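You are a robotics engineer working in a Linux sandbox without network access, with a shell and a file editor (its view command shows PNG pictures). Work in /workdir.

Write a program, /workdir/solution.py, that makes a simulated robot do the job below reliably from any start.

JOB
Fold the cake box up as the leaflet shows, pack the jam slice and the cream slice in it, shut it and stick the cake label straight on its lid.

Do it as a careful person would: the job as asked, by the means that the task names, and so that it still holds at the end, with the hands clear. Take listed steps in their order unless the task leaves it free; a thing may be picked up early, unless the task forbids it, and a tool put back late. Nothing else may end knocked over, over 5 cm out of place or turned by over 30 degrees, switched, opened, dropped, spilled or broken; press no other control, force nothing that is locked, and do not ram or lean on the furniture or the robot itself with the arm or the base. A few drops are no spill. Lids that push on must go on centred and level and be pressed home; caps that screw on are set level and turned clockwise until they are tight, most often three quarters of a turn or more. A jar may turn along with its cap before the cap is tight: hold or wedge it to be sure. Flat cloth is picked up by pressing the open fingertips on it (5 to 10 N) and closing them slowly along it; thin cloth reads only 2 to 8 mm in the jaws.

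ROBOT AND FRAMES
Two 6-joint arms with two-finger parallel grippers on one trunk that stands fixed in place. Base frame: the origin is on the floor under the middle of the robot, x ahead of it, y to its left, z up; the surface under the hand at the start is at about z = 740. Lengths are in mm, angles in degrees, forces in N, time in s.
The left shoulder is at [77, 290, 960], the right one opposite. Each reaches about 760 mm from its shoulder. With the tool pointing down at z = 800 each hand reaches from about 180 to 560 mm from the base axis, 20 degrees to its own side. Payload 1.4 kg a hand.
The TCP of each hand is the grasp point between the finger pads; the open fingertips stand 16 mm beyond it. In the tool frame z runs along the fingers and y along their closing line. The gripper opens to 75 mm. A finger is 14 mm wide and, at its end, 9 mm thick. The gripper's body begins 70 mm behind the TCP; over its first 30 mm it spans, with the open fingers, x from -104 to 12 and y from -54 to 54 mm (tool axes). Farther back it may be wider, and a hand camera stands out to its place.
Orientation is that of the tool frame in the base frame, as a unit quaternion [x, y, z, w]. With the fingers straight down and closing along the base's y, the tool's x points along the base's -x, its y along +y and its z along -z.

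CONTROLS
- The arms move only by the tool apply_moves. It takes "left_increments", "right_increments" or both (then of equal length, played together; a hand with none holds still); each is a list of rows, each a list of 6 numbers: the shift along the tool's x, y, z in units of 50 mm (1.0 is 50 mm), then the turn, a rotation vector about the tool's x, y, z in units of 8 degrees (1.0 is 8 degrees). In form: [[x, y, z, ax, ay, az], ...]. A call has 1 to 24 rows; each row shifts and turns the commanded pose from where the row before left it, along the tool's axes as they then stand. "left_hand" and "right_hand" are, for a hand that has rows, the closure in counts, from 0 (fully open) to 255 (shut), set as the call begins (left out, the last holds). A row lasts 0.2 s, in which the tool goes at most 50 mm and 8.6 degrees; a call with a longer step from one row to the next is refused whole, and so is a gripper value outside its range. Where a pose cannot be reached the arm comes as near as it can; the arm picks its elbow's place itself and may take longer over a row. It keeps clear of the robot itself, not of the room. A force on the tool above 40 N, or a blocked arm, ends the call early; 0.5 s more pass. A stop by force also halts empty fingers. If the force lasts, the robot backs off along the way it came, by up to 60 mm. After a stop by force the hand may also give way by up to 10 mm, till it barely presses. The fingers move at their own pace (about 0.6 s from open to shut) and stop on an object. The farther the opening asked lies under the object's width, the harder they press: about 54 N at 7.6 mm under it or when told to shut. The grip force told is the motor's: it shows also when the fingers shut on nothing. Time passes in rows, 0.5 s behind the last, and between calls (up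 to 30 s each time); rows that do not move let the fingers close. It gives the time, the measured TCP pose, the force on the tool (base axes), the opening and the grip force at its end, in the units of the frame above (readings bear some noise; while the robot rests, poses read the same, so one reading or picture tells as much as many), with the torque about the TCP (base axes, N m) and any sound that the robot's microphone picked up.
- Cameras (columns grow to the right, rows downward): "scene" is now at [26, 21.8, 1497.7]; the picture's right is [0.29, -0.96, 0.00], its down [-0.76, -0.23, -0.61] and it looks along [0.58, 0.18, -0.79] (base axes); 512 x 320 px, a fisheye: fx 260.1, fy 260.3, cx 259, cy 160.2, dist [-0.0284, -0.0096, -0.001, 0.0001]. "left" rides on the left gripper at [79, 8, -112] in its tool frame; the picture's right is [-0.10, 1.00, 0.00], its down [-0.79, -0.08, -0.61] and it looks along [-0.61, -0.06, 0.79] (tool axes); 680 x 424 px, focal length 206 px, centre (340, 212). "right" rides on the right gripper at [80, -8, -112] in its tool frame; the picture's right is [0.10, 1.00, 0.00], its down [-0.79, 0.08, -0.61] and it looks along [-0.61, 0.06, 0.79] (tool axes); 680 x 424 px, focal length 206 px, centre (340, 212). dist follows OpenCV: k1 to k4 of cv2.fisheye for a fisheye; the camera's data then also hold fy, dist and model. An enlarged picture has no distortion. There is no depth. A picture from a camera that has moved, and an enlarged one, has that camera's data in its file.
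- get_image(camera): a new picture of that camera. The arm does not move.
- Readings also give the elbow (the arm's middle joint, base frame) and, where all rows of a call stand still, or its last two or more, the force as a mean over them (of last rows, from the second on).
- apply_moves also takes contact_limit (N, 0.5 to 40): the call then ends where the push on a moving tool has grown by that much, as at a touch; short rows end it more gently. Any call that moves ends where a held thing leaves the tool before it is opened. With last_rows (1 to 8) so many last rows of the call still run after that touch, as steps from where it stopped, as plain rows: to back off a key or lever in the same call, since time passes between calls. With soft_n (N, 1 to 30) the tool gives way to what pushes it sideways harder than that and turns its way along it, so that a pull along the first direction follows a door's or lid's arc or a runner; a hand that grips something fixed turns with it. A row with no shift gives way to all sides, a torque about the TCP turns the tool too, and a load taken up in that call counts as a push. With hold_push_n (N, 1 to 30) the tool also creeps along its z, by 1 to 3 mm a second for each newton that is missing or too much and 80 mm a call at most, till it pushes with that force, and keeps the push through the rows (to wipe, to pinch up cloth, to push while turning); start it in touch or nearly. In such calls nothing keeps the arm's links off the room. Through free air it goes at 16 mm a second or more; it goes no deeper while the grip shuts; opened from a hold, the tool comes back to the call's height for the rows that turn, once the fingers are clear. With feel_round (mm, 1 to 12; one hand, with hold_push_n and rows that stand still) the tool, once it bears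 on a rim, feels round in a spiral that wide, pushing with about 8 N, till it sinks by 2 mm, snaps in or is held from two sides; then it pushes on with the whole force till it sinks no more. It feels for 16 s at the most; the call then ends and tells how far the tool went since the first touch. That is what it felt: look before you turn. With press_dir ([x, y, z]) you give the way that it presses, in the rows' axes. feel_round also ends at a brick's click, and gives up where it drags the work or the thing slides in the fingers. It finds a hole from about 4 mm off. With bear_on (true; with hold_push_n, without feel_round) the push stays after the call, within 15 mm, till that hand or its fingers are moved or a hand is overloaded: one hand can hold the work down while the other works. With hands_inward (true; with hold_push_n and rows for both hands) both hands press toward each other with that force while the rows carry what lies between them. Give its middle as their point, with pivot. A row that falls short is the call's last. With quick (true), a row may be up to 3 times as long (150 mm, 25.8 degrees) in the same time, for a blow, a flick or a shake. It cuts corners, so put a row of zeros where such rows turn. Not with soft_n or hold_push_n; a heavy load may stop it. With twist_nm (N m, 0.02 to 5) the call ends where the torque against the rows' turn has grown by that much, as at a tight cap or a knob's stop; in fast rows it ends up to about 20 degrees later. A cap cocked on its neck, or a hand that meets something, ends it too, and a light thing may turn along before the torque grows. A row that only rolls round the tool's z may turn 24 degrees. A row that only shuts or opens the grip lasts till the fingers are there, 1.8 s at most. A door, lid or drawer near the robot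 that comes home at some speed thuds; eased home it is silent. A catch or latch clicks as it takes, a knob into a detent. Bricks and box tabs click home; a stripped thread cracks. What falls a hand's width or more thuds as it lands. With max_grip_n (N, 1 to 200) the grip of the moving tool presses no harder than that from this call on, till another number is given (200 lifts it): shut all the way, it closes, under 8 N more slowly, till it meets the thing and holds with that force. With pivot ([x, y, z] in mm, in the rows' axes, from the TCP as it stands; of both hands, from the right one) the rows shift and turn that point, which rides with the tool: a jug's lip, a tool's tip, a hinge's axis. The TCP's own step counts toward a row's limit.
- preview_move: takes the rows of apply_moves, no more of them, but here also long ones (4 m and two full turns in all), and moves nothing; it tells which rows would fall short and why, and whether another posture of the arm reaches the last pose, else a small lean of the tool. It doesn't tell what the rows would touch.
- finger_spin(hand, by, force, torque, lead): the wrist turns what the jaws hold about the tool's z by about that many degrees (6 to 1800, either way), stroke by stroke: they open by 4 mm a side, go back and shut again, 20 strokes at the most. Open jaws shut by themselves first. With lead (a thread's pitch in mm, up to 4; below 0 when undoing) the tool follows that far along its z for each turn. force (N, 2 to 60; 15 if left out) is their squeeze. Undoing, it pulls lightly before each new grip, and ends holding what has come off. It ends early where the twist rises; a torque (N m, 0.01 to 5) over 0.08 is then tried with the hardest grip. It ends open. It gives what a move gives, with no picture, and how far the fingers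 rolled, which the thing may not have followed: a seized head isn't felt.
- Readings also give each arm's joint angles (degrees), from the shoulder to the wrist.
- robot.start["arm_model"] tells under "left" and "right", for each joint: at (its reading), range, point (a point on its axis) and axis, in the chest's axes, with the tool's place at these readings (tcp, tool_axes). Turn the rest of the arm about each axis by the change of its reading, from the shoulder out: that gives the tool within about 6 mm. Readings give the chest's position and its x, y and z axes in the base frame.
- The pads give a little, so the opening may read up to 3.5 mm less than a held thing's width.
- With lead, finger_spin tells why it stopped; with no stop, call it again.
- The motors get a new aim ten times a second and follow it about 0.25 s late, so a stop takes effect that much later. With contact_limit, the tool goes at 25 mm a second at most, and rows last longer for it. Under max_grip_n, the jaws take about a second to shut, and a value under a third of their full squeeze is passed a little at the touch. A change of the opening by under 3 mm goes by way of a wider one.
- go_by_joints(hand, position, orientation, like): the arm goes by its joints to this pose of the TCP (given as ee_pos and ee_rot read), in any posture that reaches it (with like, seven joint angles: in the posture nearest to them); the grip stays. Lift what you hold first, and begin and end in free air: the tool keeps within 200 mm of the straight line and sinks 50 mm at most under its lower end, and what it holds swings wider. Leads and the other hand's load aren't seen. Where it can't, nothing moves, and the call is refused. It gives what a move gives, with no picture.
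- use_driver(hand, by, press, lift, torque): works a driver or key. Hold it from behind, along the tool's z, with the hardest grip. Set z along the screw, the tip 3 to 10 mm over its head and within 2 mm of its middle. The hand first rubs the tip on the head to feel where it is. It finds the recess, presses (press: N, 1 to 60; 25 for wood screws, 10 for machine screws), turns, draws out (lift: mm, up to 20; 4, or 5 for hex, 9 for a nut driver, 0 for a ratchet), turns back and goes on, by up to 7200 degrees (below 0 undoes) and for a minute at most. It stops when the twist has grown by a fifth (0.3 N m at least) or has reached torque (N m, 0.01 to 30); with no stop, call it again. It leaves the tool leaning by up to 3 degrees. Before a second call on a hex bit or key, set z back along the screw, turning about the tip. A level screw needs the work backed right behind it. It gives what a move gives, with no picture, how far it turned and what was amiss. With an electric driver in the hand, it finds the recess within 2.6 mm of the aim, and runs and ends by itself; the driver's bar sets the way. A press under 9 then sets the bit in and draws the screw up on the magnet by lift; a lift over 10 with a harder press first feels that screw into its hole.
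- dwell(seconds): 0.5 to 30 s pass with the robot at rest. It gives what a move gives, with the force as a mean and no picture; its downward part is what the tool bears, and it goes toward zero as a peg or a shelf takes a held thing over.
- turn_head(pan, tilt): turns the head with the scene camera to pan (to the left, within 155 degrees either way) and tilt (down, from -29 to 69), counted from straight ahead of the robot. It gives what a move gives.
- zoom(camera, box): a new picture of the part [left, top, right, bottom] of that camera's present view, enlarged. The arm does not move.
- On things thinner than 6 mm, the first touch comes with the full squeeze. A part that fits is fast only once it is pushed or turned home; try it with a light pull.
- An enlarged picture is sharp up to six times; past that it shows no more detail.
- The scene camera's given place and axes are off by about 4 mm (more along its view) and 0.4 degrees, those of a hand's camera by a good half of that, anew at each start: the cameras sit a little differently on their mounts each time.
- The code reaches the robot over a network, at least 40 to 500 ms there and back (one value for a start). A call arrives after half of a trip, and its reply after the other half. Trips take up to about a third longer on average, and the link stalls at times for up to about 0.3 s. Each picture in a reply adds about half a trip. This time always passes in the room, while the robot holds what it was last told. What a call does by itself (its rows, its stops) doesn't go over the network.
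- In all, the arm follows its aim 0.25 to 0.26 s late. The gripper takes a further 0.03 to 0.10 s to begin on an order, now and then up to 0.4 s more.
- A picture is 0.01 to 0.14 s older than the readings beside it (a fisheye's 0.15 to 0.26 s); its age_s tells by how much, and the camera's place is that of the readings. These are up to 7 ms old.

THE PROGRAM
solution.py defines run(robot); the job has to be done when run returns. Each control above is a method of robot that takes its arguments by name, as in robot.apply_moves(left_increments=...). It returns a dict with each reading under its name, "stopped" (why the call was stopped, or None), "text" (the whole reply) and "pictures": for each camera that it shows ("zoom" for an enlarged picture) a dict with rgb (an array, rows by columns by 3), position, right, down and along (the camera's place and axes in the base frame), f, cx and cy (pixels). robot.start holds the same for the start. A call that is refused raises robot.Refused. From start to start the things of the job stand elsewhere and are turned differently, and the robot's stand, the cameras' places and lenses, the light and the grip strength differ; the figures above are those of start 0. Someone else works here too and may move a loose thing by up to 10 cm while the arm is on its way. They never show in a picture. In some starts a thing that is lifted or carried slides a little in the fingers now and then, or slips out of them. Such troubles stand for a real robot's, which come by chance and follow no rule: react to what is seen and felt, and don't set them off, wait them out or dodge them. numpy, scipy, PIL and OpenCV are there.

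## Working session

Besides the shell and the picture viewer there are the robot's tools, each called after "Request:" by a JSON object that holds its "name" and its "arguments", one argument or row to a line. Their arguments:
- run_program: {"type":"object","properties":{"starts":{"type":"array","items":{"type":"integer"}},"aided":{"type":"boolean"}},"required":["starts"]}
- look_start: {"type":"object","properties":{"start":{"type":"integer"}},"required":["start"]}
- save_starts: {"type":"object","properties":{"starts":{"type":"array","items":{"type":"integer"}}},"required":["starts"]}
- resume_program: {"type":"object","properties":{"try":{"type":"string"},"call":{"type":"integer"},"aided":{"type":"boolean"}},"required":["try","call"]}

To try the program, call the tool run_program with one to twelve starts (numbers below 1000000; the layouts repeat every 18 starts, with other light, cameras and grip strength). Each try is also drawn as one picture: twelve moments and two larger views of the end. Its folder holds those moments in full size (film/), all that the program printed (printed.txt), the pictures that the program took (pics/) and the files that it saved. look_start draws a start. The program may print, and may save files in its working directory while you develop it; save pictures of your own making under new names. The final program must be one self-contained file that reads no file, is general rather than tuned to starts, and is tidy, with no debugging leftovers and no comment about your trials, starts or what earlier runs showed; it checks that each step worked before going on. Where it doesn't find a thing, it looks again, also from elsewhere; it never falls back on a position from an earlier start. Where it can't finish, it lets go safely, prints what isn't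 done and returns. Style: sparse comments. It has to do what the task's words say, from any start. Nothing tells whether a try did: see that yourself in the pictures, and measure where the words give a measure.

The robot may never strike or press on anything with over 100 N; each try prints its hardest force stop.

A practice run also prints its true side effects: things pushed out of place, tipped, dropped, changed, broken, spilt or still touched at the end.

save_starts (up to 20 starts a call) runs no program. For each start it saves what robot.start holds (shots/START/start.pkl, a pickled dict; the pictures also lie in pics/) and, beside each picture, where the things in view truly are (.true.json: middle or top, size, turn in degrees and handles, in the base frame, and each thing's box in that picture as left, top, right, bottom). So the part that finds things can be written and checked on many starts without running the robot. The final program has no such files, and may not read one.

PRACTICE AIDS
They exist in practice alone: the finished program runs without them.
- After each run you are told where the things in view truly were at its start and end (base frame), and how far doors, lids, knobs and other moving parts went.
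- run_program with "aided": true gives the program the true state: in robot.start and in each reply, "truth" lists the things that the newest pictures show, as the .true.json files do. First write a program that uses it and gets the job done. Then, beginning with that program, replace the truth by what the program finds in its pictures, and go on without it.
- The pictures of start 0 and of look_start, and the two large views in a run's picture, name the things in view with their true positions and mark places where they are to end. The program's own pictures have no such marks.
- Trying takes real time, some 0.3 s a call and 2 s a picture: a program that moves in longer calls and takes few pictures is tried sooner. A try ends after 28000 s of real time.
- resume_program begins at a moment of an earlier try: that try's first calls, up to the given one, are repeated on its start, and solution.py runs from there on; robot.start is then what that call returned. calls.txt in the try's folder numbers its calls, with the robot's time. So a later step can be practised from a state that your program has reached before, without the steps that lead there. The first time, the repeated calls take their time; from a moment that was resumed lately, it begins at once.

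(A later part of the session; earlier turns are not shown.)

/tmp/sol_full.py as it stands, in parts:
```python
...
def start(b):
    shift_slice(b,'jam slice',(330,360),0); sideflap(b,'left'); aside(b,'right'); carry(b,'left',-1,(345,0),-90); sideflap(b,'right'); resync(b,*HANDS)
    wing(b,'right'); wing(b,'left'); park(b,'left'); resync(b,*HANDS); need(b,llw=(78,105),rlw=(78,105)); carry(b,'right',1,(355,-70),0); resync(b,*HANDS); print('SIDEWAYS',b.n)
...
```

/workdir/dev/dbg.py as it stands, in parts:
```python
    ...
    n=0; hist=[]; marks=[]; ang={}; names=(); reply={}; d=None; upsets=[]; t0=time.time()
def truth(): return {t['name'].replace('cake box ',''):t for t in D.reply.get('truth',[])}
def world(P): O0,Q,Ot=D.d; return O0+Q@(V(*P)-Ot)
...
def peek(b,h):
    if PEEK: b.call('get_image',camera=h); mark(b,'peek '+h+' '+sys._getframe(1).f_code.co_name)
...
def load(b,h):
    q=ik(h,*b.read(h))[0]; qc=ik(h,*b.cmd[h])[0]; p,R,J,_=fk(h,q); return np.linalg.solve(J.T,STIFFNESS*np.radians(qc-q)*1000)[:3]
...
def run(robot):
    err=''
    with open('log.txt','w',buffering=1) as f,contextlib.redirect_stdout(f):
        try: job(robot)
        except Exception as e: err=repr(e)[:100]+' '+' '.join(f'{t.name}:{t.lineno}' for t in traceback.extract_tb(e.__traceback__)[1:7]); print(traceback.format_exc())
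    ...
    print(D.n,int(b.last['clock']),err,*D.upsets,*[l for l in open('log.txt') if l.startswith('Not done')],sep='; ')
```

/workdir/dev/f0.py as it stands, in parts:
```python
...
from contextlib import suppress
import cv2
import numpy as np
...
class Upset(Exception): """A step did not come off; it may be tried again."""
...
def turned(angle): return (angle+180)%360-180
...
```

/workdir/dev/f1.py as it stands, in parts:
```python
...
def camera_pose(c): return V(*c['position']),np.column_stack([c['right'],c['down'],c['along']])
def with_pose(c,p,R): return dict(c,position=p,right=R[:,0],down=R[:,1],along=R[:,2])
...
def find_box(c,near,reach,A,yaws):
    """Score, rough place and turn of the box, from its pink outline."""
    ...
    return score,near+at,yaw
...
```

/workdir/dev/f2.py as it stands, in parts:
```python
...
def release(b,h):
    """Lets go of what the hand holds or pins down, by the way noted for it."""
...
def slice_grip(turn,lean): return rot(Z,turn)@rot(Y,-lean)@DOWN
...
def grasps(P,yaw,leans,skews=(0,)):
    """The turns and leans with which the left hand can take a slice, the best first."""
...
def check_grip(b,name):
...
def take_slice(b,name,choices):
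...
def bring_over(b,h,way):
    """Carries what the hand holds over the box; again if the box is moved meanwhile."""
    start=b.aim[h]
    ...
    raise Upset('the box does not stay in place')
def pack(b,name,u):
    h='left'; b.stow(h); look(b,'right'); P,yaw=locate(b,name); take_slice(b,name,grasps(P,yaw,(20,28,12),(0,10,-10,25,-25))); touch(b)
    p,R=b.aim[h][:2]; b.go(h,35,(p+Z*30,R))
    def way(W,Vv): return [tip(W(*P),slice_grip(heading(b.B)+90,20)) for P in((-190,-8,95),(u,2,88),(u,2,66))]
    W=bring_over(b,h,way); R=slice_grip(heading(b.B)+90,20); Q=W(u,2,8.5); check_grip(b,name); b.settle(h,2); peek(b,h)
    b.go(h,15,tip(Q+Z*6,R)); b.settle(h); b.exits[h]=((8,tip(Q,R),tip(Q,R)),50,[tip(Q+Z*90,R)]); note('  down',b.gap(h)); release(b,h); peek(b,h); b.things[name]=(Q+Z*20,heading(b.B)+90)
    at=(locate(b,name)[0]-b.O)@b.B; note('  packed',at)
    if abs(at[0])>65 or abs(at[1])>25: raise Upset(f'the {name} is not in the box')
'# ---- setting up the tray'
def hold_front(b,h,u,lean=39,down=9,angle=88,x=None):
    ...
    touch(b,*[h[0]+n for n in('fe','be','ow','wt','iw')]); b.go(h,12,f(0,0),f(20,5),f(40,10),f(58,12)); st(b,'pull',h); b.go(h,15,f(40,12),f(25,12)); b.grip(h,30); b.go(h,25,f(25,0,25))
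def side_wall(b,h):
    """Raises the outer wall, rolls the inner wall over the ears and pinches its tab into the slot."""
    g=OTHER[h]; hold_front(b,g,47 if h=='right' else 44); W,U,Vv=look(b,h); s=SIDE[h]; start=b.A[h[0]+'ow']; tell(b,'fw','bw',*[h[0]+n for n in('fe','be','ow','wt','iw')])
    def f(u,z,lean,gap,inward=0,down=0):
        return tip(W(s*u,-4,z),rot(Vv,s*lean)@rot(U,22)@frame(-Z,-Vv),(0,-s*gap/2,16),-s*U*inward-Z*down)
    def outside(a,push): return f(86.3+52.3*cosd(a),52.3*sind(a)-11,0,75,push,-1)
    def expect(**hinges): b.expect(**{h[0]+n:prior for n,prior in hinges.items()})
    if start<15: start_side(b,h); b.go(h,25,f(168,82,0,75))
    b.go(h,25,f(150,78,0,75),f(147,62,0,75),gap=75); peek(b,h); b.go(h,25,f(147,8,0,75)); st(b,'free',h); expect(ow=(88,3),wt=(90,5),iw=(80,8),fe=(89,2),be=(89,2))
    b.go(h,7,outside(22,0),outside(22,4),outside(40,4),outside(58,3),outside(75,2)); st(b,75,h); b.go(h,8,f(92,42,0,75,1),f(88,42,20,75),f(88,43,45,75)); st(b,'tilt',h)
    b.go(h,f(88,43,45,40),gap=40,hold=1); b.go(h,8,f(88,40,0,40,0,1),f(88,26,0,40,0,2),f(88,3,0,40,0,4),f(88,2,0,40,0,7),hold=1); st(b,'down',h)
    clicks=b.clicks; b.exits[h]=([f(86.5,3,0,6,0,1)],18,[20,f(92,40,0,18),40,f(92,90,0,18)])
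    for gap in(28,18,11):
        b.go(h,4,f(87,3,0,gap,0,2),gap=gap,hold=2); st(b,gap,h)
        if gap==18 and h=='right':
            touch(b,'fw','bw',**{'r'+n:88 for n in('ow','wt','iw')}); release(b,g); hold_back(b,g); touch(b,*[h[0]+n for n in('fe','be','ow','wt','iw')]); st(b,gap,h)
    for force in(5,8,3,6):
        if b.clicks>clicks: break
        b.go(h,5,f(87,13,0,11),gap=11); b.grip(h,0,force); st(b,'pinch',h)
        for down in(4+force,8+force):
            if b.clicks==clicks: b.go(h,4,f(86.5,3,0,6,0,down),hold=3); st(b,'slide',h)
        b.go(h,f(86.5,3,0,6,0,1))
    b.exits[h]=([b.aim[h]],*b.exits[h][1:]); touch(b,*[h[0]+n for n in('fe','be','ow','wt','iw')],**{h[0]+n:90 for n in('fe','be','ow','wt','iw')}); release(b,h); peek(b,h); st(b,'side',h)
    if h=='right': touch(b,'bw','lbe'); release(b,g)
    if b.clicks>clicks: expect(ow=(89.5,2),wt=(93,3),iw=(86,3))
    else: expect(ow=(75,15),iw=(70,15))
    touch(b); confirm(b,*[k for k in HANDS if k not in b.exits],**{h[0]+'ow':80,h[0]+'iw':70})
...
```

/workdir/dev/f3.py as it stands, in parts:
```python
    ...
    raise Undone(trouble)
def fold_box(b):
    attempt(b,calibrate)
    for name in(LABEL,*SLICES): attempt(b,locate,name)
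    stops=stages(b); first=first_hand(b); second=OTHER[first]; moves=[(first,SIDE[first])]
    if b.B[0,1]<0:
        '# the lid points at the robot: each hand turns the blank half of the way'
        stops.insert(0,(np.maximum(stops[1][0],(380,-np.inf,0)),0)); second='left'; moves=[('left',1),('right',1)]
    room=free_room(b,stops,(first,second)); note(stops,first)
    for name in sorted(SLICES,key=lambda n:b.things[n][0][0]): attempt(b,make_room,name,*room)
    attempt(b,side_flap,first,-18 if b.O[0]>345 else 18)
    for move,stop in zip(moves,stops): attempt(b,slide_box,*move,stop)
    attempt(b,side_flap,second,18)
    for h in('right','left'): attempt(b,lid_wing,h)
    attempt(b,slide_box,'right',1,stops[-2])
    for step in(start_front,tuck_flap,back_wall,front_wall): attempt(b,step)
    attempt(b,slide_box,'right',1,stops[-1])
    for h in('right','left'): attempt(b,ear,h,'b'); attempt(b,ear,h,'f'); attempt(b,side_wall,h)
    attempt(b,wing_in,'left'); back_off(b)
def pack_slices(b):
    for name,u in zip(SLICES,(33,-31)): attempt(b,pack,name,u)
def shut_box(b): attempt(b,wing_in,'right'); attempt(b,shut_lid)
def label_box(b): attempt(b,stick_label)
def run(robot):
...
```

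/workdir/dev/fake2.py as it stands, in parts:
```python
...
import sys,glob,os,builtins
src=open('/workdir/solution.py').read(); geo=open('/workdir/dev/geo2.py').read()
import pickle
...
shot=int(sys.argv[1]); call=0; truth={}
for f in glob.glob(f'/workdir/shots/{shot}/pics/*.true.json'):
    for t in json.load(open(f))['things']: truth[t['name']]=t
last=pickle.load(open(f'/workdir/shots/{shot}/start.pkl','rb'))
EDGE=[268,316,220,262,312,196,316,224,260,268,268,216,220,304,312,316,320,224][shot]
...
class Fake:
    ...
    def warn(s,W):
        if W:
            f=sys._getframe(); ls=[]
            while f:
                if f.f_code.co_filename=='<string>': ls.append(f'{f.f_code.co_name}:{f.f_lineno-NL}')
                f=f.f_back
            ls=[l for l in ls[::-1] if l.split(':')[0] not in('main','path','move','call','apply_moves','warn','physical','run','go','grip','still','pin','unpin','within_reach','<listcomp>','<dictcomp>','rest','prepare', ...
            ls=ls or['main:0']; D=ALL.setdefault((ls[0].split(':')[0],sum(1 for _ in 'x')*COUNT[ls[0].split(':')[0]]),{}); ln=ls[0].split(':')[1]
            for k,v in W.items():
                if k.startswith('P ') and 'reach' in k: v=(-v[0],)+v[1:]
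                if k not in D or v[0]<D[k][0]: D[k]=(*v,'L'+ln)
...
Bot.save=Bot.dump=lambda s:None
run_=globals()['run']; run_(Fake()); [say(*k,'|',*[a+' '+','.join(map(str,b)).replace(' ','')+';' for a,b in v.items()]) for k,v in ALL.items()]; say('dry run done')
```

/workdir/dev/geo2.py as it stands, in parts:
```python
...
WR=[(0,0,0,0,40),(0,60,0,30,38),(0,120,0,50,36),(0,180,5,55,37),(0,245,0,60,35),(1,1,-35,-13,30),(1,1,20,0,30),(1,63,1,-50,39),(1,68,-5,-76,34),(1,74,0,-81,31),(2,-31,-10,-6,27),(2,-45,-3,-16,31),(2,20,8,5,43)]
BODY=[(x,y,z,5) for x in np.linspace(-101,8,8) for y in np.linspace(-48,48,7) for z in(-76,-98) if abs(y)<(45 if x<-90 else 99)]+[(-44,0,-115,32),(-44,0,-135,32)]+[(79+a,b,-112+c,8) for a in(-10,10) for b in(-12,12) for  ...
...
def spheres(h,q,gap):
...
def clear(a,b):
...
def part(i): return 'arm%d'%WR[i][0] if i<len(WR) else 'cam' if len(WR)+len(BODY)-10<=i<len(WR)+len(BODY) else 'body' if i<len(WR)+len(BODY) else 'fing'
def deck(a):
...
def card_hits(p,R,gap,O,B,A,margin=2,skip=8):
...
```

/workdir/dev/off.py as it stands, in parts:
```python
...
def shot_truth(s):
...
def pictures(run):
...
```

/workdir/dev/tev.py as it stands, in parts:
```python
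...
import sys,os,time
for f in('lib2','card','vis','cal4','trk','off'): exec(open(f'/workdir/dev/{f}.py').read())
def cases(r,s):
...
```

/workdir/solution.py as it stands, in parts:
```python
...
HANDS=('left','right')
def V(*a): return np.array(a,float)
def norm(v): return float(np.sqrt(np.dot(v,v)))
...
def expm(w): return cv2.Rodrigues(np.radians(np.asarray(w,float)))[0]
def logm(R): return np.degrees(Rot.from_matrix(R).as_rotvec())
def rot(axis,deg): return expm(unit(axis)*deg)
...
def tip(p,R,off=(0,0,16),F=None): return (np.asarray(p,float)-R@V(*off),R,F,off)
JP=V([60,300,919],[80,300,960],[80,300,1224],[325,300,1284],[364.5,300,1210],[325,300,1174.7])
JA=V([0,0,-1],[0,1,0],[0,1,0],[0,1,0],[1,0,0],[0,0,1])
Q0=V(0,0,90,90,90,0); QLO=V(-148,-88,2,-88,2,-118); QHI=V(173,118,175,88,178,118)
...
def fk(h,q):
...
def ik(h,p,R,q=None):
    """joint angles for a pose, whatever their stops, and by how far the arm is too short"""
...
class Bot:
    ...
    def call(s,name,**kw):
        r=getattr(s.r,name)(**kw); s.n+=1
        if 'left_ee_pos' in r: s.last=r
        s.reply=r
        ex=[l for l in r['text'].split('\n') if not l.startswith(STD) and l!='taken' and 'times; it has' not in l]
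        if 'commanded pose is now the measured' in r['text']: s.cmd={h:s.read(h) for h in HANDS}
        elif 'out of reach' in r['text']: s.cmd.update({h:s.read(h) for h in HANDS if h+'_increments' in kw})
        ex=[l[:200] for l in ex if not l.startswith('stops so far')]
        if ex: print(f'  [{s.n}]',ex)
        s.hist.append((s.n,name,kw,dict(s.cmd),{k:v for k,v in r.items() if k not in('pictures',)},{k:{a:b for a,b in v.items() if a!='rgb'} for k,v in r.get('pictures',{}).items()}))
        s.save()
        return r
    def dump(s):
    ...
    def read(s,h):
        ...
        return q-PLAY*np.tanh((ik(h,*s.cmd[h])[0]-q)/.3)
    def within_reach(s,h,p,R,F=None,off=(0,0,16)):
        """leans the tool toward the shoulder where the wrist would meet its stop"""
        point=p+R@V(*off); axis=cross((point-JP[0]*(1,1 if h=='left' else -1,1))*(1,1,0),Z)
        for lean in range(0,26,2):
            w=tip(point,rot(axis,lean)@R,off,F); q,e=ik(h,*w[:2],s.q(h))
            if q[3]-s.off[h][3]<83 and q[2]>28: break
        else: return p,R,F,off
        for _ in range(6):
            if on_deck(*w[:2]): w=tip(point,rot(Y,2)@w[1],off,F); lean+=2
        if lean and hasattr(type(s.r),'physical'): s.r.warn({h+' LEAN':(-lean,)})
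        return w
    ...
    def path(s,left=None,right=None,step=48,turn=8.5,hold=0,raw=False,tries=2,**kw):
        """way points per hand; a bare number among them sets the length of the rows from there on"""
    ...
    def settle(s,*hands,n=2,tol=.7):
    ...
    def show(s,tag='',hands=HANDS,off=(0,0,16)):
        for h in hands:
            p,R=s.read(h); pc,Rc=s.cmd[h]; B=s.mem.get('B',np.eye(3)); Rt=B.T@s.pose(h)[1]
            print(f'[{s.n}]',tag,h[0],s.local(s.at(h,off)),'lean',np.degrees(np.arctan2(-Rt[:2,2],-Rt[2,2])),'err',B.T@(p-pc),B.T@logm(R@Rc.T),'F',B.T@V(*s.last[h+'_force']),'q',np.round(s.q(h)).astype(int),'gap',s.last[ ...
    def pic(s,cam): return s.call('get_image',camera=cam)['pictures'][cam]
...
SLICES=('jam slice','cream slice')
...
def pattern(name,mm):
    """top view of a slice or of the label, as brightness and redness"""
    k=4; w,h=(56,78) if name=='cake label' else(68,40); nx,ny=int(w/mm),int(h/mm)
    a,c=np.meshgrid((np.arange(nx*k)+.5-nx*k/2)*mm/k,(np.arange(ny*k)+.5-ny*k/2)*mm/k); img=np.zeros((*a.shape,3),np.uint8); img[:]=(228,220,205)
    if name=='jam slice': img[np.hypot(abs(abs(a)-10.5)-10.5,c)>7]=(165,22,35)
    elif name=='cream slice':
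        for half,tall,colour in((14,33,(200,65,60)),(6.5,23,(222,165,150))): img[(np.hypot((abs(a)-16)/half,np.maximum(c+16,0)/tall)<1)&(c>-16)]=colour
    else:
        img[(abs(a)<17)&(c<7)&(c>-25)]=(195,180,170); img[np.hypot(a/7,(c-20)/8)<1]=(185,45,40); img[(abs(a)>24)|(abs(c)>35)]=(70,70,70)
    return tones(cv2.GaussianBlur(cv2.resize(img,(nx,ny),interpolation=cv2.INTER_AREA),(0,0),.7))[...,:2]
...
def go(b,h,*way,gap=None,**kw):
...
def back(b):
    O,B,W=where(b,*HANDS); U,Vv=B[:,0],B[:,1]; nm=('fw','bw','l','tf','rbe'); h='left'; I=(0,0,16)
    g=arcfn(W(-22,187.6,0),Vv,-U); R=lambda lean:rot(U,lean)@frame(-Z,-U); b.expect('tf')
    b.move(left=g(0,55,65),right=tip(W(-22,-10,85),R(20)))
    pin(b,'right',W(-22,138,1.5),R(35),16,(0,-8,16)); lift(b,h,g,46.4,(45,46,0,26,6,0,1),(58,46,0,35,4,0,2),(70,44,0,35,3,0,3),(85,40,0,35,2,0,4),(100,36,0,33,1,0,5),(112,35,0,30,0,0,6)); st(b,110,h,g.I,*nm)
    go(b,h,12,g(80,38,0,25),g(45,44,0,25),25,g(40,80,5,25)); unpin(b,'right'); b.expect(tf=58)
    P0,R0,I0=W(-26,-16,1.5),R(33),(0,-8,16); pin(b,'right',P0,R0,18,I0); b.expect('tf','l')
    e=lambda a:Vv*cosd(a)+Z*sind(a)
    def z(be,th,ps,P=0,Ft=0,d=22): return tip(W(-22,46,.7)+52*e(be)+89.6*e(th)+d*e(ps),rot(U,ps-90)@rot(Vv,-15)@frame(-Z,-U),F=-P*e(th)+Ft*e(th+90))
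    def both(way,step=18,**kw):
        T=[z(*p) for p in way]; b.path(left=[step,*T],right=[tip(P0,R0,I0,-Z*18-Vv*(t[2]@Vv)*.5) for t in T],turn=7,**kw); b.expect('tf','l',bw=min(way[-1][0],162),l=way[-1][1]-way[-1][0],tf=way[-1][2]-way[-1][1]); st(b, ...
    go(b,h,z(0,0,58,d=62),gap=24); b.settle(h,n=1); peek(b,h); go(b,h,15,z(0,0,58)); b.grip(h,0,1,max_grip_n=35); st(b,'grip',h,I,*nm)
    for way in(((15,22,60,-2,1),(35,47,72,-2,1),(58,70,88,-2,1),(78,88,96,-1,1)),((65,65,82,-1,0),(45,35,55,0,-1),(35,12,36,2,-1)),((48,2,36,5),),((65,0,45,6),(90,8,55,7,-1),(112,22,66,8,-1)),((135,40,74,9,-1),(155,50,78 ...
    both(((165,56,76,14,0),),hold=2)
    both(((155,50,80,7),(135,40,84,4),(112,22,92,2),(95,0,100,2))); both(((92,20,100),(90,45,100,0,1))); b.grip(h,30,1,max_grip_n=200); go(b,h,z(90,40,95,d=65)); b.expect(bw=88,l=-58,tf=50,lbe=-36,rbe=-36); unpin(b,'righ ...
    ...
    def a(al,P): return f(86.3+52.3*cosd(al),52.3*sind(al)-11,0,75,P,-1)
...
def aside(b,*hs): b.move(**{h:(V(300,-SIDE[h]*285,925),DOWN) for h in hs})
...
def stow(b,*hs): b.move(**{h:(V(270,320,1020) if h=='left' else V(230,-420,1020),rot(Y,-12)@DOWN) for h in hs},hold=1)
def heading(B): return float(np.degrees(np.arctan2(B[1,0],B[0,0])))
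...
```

```bash
cd /workdir; python3 - <<'EOF'
import sys; sys.path.insert(0,'/workdir/dev'); from ed import Ed
with Ed('f2.py') as e:
    e.cut("def pack(b,name,u):","'# ---- setting up the tray'",'''def in_box(b,name):
    at=(locate(b,name)[0]-b.O)@b.B; note('  in box',at)
    return abs(at[0])<68 and abs(at[1])<28
def pack(b,name,u):
    h='left'; b.stow(h); look(b,'right')
    if in_box(b,name): return
    lean=take_slice(b,name,grasps(*b.things[name],(20,28,12),(0,10,-10,25,-25)))[1]; touch(b); p,R=b.aim[h][:2]; b.go(h,35,(p+Z*30,R))
    def way(W,Vv): return [tip(W(*P),slice_grip(heading(b.B)+90,lean)) for P in((-190,-8,95),(u,2,88),(u,2,66))]
    Q=bring_over(b,h,way)(u,2,8.5); R=slice_grip(heading(b.B)+90,lean); check_grip(b,name); b.settle(h,2); peek(b,h)
    b.go(h,15,tip(Q+Z*6,R)); b.settle(h); b.exits[h]=((8,tip(Q,R),tip(Q,R)),50,[tip(Q+Z*90,R)]); note('  down',b.gap(h)); release(b,h); peek(b,h); b.things[name]=(Q+Z*20,heading(b.B)+90)
    if not in_box(b,name): raise Upset(f'the {name} is not in the box')
''')
EOF
cat > dev/mk.py <<'EOF'
"""python3 dev/mk.py [dev|peek|final]"""
import ast,sys,re,io,tokenize
mode=sys.argv[1] if sys.argv[1:] else 'dev'
src=''.join(open(f'/workdir/dev/f{i}.py').read() for i in range(4))
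if mode!='final':
    open('/workdir/solution.py','w').write(src+f'PEEK={mode=="peek"}\n'+open('/workdir/dev/dbg.py').read()); compile(open('/workdir/solution.py').read(),'s','exec'); sys.exit()
DEV=re.compile(r'dev_\w+|note|st|peek|touch|tell|glance')
class Strip(ast.NodeTransformer):
    def visit_Expr(s,n):
        if isinstance(n.value,ast.Call) and isinstance(n.value.func,ast.Name) and DEV.fullmatch(n.value.func.id): return None
        return s.generic_visit(n)
    def visit_Name(s,n): n.id={'V':'vec','Vv':'V'}.get(n.id,n.id); return n
    def visit_arg(s,n): n.arg={'Vv':'V'}.get(n.arg,n.arg); return n
    def visit_FunctionDef(s,n):
        n.name={'V':'vec'}.get(n.name,n.name); return s.generic_visit(n)
tree=Strip().visit(ast.parse(src))
for n in ast.walk(tree):
    if getattr(n,'body',None)==[]: raise SystemExit(f'empty body at {n.lineno}')
WIDTH=120
def wrap(line):
    if len(line)<=WIDTH or line.lstrip().startswith(('"""','#')): return [line]
    indent=len(line)-len(line.lstrip()); toks=[]
    try:
        for t in tokenize.generate_tokens(io.StringIO(line.strip()+'\n').readline): toks.append(t)
    except tokenize.TokenError: pass
    depth=0; cuts=[]; fs=0
    for t in toks:
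        if t.type==tokenize.FSTRING_START: fs+=1
        if t.type==tokenize.FSTRING_END: fs-=1
        if fs: continue
        if t.string in('(','[','{'): depth+=1; cuts.append((t.end[1]+indent,depth+.8))
        elif t.string in(')',']','}'): depth-=1
        elif depth and t.string==',': cuts.append((t.end[1]+indent,depth))
        elif depth and t.string in('for','if','else','and','or'): cuts.append((t.start[1]+indent,depth-.2))
        elif depth and t.string in('+','-','|','&') and line[t.end[1]+indent]==' ': cuts.append((t.start[1]+indent,depth+.4))
    out=[]; at=0; pad=''
    while len(pad)+len(line[at:].lstrip() if at else line)>WIDTH:
        ok=[(d-2.2*(c-at)/WIDTH,c) for c,d in cuts if c>at+(12 if at else indent+8) and len(pad)+c-at<=WIDTH]
        if not ok: print('LONG',line); break
        c=min(ok)[1]; out.append(pad+(line[at:c].strip() if at else line[:c].rstrip())); at=c; pad=' '*(indent+(8 if line.rstrip().endswith(':') else 4))
    return out+[pad+line[at:].strip() if at else line]
lines=[]
for node in tree.body:
    text=ast.unparse(ast.Module([node],[])) if node is tree.body[0] else ast.unparse(node); block=isinstance(node,(ast.FunctionDef,ast.ClassDef)); comment=text.startswith("'# ") or text.startswith('"# ')
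    kind='block' if block else 'comment' if comment else 'import' if isinstance(node,(ast.Import,ast.ImportFrom)) else 'doc' if node is tree.body[0] else 'plain'
    if lines:
        if last=='comment': lines+=['']*(1 if kind=='plain' else 2)
        elif 'block' in(kind,last) or comment: lines+=['','']
        elif kind!=last or text=='import cv2': lines+=['']
    last=kind
    for l in text.split('\n'):
        m=re.fullmatch(r'''(\s*)(?:"""|'|")(# .*?)(?:"""|'|")''',l)
        if m: l=m[1]+m[2]
        if not l.strip() and lines and lines[-1].rstrip().endswith(':'): continue
        lines+=wrap(l)
text='\n'.join(lines)+'\n'
def bare(t): return ast.dump(ast.parse(re.sub(r'''(?m)^\s*(?:"""|'|")?# .*\n''','',t)))
assert bare(text)==bare(ast.unparse(tree)+'\n')
open(sys.argv[2] if sys.argv[2:] else '/workdir/solution.py','w').write(text); print(len(lines),'lines')
EOF
cat > dev/fake3.py <<'EOF'
"""dry run: python3 dev/fake3.py SHOT [from-step regex to print]"""
import sys,glob,os,pickle,json,collections,re
shot=int(sys.argv[1]); TRUTH={}
for f in glob.glob(f'/workdir/shots/{shot}/pics/*.true.json'):
    for t in json.load(open(f))['things']: TRUTH[t['name']]=t
last=pickle.load(open(f'/workdir/shots/{shot}/start.pkl','rb'))
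EDGE=[268,316,220,262,312,196,316,224,260,268,268,216,220,304,312,316,320,224][shot]
exec(''.join(open(f'/workdir/dev/f{i}.py').read() for i in range(4))); JP,JA,Q0,QLO,QHI,Rot=JOINT_AT,JOINT_AXIS,Q_REF,Q_MIN,Q_MAX,Rotation
exec(open('/workdir/dev/geo2.py').read())
ALL={}; STEP=['']; GEO={}; TOUCH=[()]
class Fake:
    class Refused(Exception): pass
    def __init__(s):
        s.cmd={h:(V(*last[h+'_ee_pos']),Rot.from_quat(last[h+'_ee_rot']).as_matrix()) for h in HANDS}; s.gap={h:last[h+'_finger_gap'] for h in HANDS}; s.start=s.rep(); s.rows=0
    def rep(s):
        r=dict(text='',stopped=None,clock=0,pictures={})
        for h in HANDS: p,R=s.cmd[h]; r.update({h+'_ee_pos':p,h+'_ee_rot':Rot.from_matrix(R).as_quat(),h+'_finger_gap':s.gap[h]})
        return r
    def apply_moves(s,**kw):
        W={}
        for h in HANDS:
            if h+'_hand' in kw: s.gap[h]=max(75*(1-kw[h+'_hand']/255),40*(kw.get('max_grip_n')==8 and 'side_wall' not in STEP[0]))
        for i in range(max(len(kw.get(h+'_increments',[])) for h in HANDS)):
            s.rows+=1
            for h in HANDS:
                if h+'_increments' in kw:
                    r=V(*kw[h+'_increments'][i]); p,R=s.cmd[h]; s.cmd[h]=(p+R@r[:3]*50,R@expm(r[3:]*8))
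                    if norm(r[:3])>1.001 or norm(r[3:])>1.075: W['step']=(0,i)
                    q,e=ik(h,*s.cmd[h]); m=np.minimum(q-QLO,QHI-q)
                    if e>.5 or m.min()<2: W[h+' reach']=min(W.get(h+' reach',(9,)),(round(float(m.min()-e),1),i,list(np.round(q).astype(int).tolist())))
        warn(W); r=s.rep()
        if 'side_wall' in STEP[0] and kw.get('max_grip_n')==5: r['text']='click'
        return r
    def __getattr__(s,n): return lambda **k:s.rep()
def dev_plan(b,T,kw):
    s=b.robot; W={}; cur={h:b.aim[h][:2] for h in HANDS}; gap={h:75*(1-kw[h+'_hand']/255) if h+'_hand' in kw else s.gap[h] for h in HANDS}
    def put(k,*v): W[k]=min(W.get(k,(99,)),v)
    for k in range(max(len(t) for t in T.values())):
        nx={h:T[h][min(k,len(T[h])-1)][:2] if h in T else cur[h] for h in HANDS}
        n=int(max(norm(nx[h][0]-cur[h][0])/25+norm(logm(nx[h][1]@cur[h][1].T))/12 for h in HANDS))+1
        for f in np.arange(1,n+1)/n:
            S={}; q={}
            for h in HANDS:
                q[h],e=ik(h,cur[h][0]*(1-f)+nx[h][0]*f,expm(logm(nx[h][1]@cur[h][1].T)*f)@cur[h][1]); S[h]=a=spheres(h,q[h],gap[h])
                if e>.5: put('P '+h+' reach',-round(e),k)
                m=len(WR)+len(BODY); z=a[:m,2]-a[:m,3]-742
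                if z.min()<4: put('P '+h+' table',round(z.min()),k,part(z.argmin()))
                d=deck(a)
                if d[0]<4: put('P '+h+' deck',round(d[0]),k,d[1])
                l=TRUTH['cake label']; Bf=rot(Z,l['yaw']); c=np.abs((a[:,:3]-V(*l['centre'][:2],777)-Bf@V(0,49,0))@Bf)-(60,59,38); d=np.linalg.norm(np.maximum(c,0),axis=1)-a[:,3]
                if d.min()<6 and 'label' not in STEP[0]: put('P '+h+' feeder',round(d.min()),k,part(d.argmin()))
            if b.O is not None:
                for h in T:
                    for nm,v in card_hits(*fk(h,q[h])[:2],gap[h],b.O,b.B,GEO).items():
                        if nm not in TOUCH[0]: put(h[0]+'>'+nm,*v,k)
            d=clear(*S.values())
            if d[0]<6: put('P arms',round(d[0]),k,*d[1:])
        cur=nx
    warn(W)
def warn(W):
    if not W: return
    f=sys._getframe(); ls=[]
    while f:
        if f.f_code.co_filename=='<string>': ls.append((f.f_code.co_name,f.f_lineno))
        f=f.f_back
    ls=[l for l in ls[::-1] if l[0] not in('run','attempt','fold_box','pack_slices','shut_box','label_box','path','move','call','go','grip','pin','release','within_reach','against','follow','rest','aside','stow')] or[('',0)]
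    D=ALL.setdefault(STEP[0],{})
    for k,v in W.items():
        if k not in D or v[0]<D[k][0]: D[k]=(*v,f'{ls[-1][0]}:{ls[-1][1]-N01}')
N01=sum(len(open(f'/workdir/dev/f{i}.py').readlines()) for i in range(2))
def note(*a,**k):
    if a[0]=='==': STEP[0]=' '.join(map(str,(len(ALL),*a[1:]))); ALL[STEP[0]]={}
def touch(b,*a,**k): TOUCH[0]=a; GEO.update(k)
def dev_lean(b,h,lean):
    if lean: warn({h+' LEAN':(-lean,)})
def dev_upset(b,step,e): print('UPSET',step.__name__,e)
st=peek=tell=glance=dev_call=unmoved=still_there=lambda *a,**k:None
moved=lambda b:False
def look(b,*away):
    b.aside(*away); b.A={n:GEO.get(n,0) for n in HINGES}; O,B=b.O,b.B; b.sight=type('S',(),{'c':None})
    return (lambda *p:O+B@V(*p)),*B.T[:2]
def confirm(b,*away,**k): look(b,*away)
def find(c,name,near,reach,yaw): return 1,near,yaw
def locate(b,name): b.stow('right' if name==LABEL else 'left'); return b.things[name]
def calibrate(b):
    t=TRUTH['cake box']; b.stow(*HANDS); b.O=V(*t['centre'][:2],740); b.B=rot(Z,t['yaw']); b.table=dict(edge=EDGE,foot=EDGE+(368 if shot==7 else 395),wall={0:552,4:592,7:476,14:532,16:624}.get(shot,500))
    for n in(*SLICES,LABEL): b.things[n]=(V(*TRUTH[n]['centre'][:2],767 if n in SLICES else 815),TRUTH[n]['yaw'])
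Bot.settle=lambda *a,**k:None
Bot.pose=lambda s,h:s.aim[h][:2]
F=Fake(); run(F)
for k,v in ALL.items():
    if v and re.search(sys.argv[2] if sys.argv[2:] else '',k): print(k,'|',*[a+' '+','.join(map(str,b)).replace(' ','')+';' for a,b in v.items()])
print('dry run done',F.rows,'rows')
EOF
export OMP_NUM_THREADS=1; python3 dev/mk.py final /tmp/final.py; time python3 dev/fake3.py 9
```

```text
1768 lines
14 back_wall | r>bw 2,up9,0,lead:77;
17 ear right b | r>rlw -1,up72,0,ear:218; r>riw 2,up36,3,ear:220;
19 side_wall right | l>llw -2,up60,0,hold_back:229;
20 ear left b | l>llw 2,up68,0,ear:218; l>liw 2,up36,2,ear:220;
23 wing_in left | r>fw -2,up36,0,back_off:327;
dry run done 1766 rows
real	1m30.467s
user	1m29.517s
sys	0m0.318s
```

```bash
cd /workdir; cat > /tmp/o1.py <<'EOF'
exec(''.join(open(f'/workdir/dev/f{i}.py').read() for i in range(2))); exec(open('/workdir/dev/off.py').read())
np.set_printoptions(precision=1,suppress=True)
for s in sorted(glob.glob('/workdir/runs/083_start*')):
    P=pictures(s); marks,off,mem=pickle.load(open(s+'/marks.pkl','rb'))
    M=[m for m in marks if not m[1].startswith('peek')]
    k=max(i for i,m in enumerate(M) if m[1]=='pack')
    for n,tag,A,O,B in [M[k+1]]+([M[-1]] if M[-1][1]=='label' else []):
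        c=load(P[n]['file']); d,Q=mem['eye']; p,R=camera_pose(c); c=with_pose(c,p+d,Q@R); O0,D,Ot=mem['d']
        for t in P[n]['truth']:
            if t['name'] in SLICES and tag!='label' or t['name']==LABEL and tag=='label':
                T=O0+D@(V(*t['centre'])-Ot); z=793 if t['name']==LABEL else 768.5
                sc,Pf,yaw=find(c,t['name'],V(T[0]+10,T[1]-10,z),90 if z<790 else 40,None if z<790 else heading(B)); print(s[-7:],n,tag,t['name'],round(sc,2),(Pf-T),round(yaw-t['yaw']),t['centre'])
        if tag!='label': print('   no label:',round(find(c,LABEL,O+B@V(22,0,53),40,heading(B))[0],2))
        if tag=='label': print(P[n]['file'])
    n=M[-2][0]; c=load(P[n]['file']); d,Q=mem['eye']; p,R=camera_pose(c); c=with_pose(c,p+d,Q@R); print('   ',M[-2][1],'no label:',round(find(c,LABEL,M[-2][3]+M[-2][4]@V(22,0,53),40,heading(M[-2][4]))[0],2))
for s in range(18):
    c=load(f'/workdir/shots/{s}/pics/000_scene'); T=shot_truth(s)['cake box']; sc,O,yaw=find_box(c,V(400,-30,740),200,{},np.arange(-180,180,6.)); print(s,round(sc,2),O[:2]-T['centre'][:2],round(turned(yaw-T['yaw']),1),end=' | ')
EOF
OMP_NUM_THREADS=1 python3 /tmp/o1.py
```

```text
_start0 411 tray jam slice 0.88 [-0.6  0.5 13.5] 0 [381.0, -43.0, 755.0]
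_start0 411 tray cream slice 0.8 [-0.2 -0.  13.5] 1 [376.0, 20.0, 755.0]
   no label: 0.29
    shut no label: 0.27
start14 413 tray jam slice 0.87 [-1.1  0.2 13.5] -360 [402.0, 15.0, 755.0]
start14 413 tray cream slice 0.78 [-0.2 -0.3 13.5] -1 [399.0, 80.0, 755.0]
   no label: 0.3
    shut no label: 0.3
start16 402 tray jam slice 0.84 [-1.   0.7 13.5] -179 [418.0, -25.0, 755.0]
start16 402 tray cream slice 0.77 [-1.5 -0.4 13.5] 0 [416.0, 40.0, 755.0]
   no label: 0.26
    shut no label: 0.26
_start2 411 tray jam slice 0.86 [-0.4  0.7 13.5] -180 [380.0, -48.0, 755.0]
_start2 411 tray cream slice 0.81 [-1.  -0.1 13.5] 0 [377.0, 14.0, 755.0]
   no label: 0.37
    shut no label: 0.31
_start4 405 tray jam slice 0.86 [-0.4  0.2 13.5] -180 [393.0, 19.0, 755.0]
_start4 405 tray cream slice 0.79 [-1.2 -0.5 13.5] 0 [391.0, 83.0, 755.0]
   no label: 0.31
    shut no label: 0.3
_start9 414 tray jam slice 0.86 [-0.1  0.5 13.5] -179 [381.0, -33.0, 755.0]
_start9 414 tray cream slice 0.79 [ 0.  -0.  13.5] 0 [375.0, 29.0, 755.0]
   no label: 0.26
_start9 510 label cake label 0.65 [-1.5 -0.1  1. ] 0 [368.0, -34.0, 792.0]
/workdir/runs/083_start9/pics/560_zoom
    label no label: 0.39
0 0.85 [1.4 8.4] 2.1 | 1 0.84 [ 2.3 -2.8] -1.1 | 2 0.95 [-0.   1.1] -0.3 | 3 0.88 [-6.6 -2.3] 0.1 | 4 0.87 [-7.   1.9] -2.8 | 5 0.91 [7.  2.3] -0.6 | 6 0.79 [-1.4  2.3] -1.9 | 7 0.81 [ 1.4 -6.6] -0.9 | 8 0.94 [ -1.6 -10.7] 0.2 | 9 0.93 [5.9 7. ] 0.1 | 10 0.87 [ 4.4 -0.2] 0.5 | 11 0.83 [-0.3 -5.4] -0.6 | 12 0.93 [-3.  -4.2] 0.9 | 13 0.87 [-4.4 -1.7] 0.3 | 14 0.89 [-4.3 -3.8] -0.1 | 15 0.93 [2.6 0.8] 0.4 | 16 0.88 [3.2 1. ] -0.3 | 17 0.94 [7.6 3.8] -1.1 | 
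```

```bash
cd /workdir; sed -i 's/if score<.4: raise Upset(.the label is not on the lid/if score<.5: raise Upset('"'"'the label is not on the lid/' dev/f2.py; grep -n "not on the lid" dev/f2.py; python3 dev/mk.py dev
```

```text
319:    if score<.5: raise Upset('the label is not on the lid')
```

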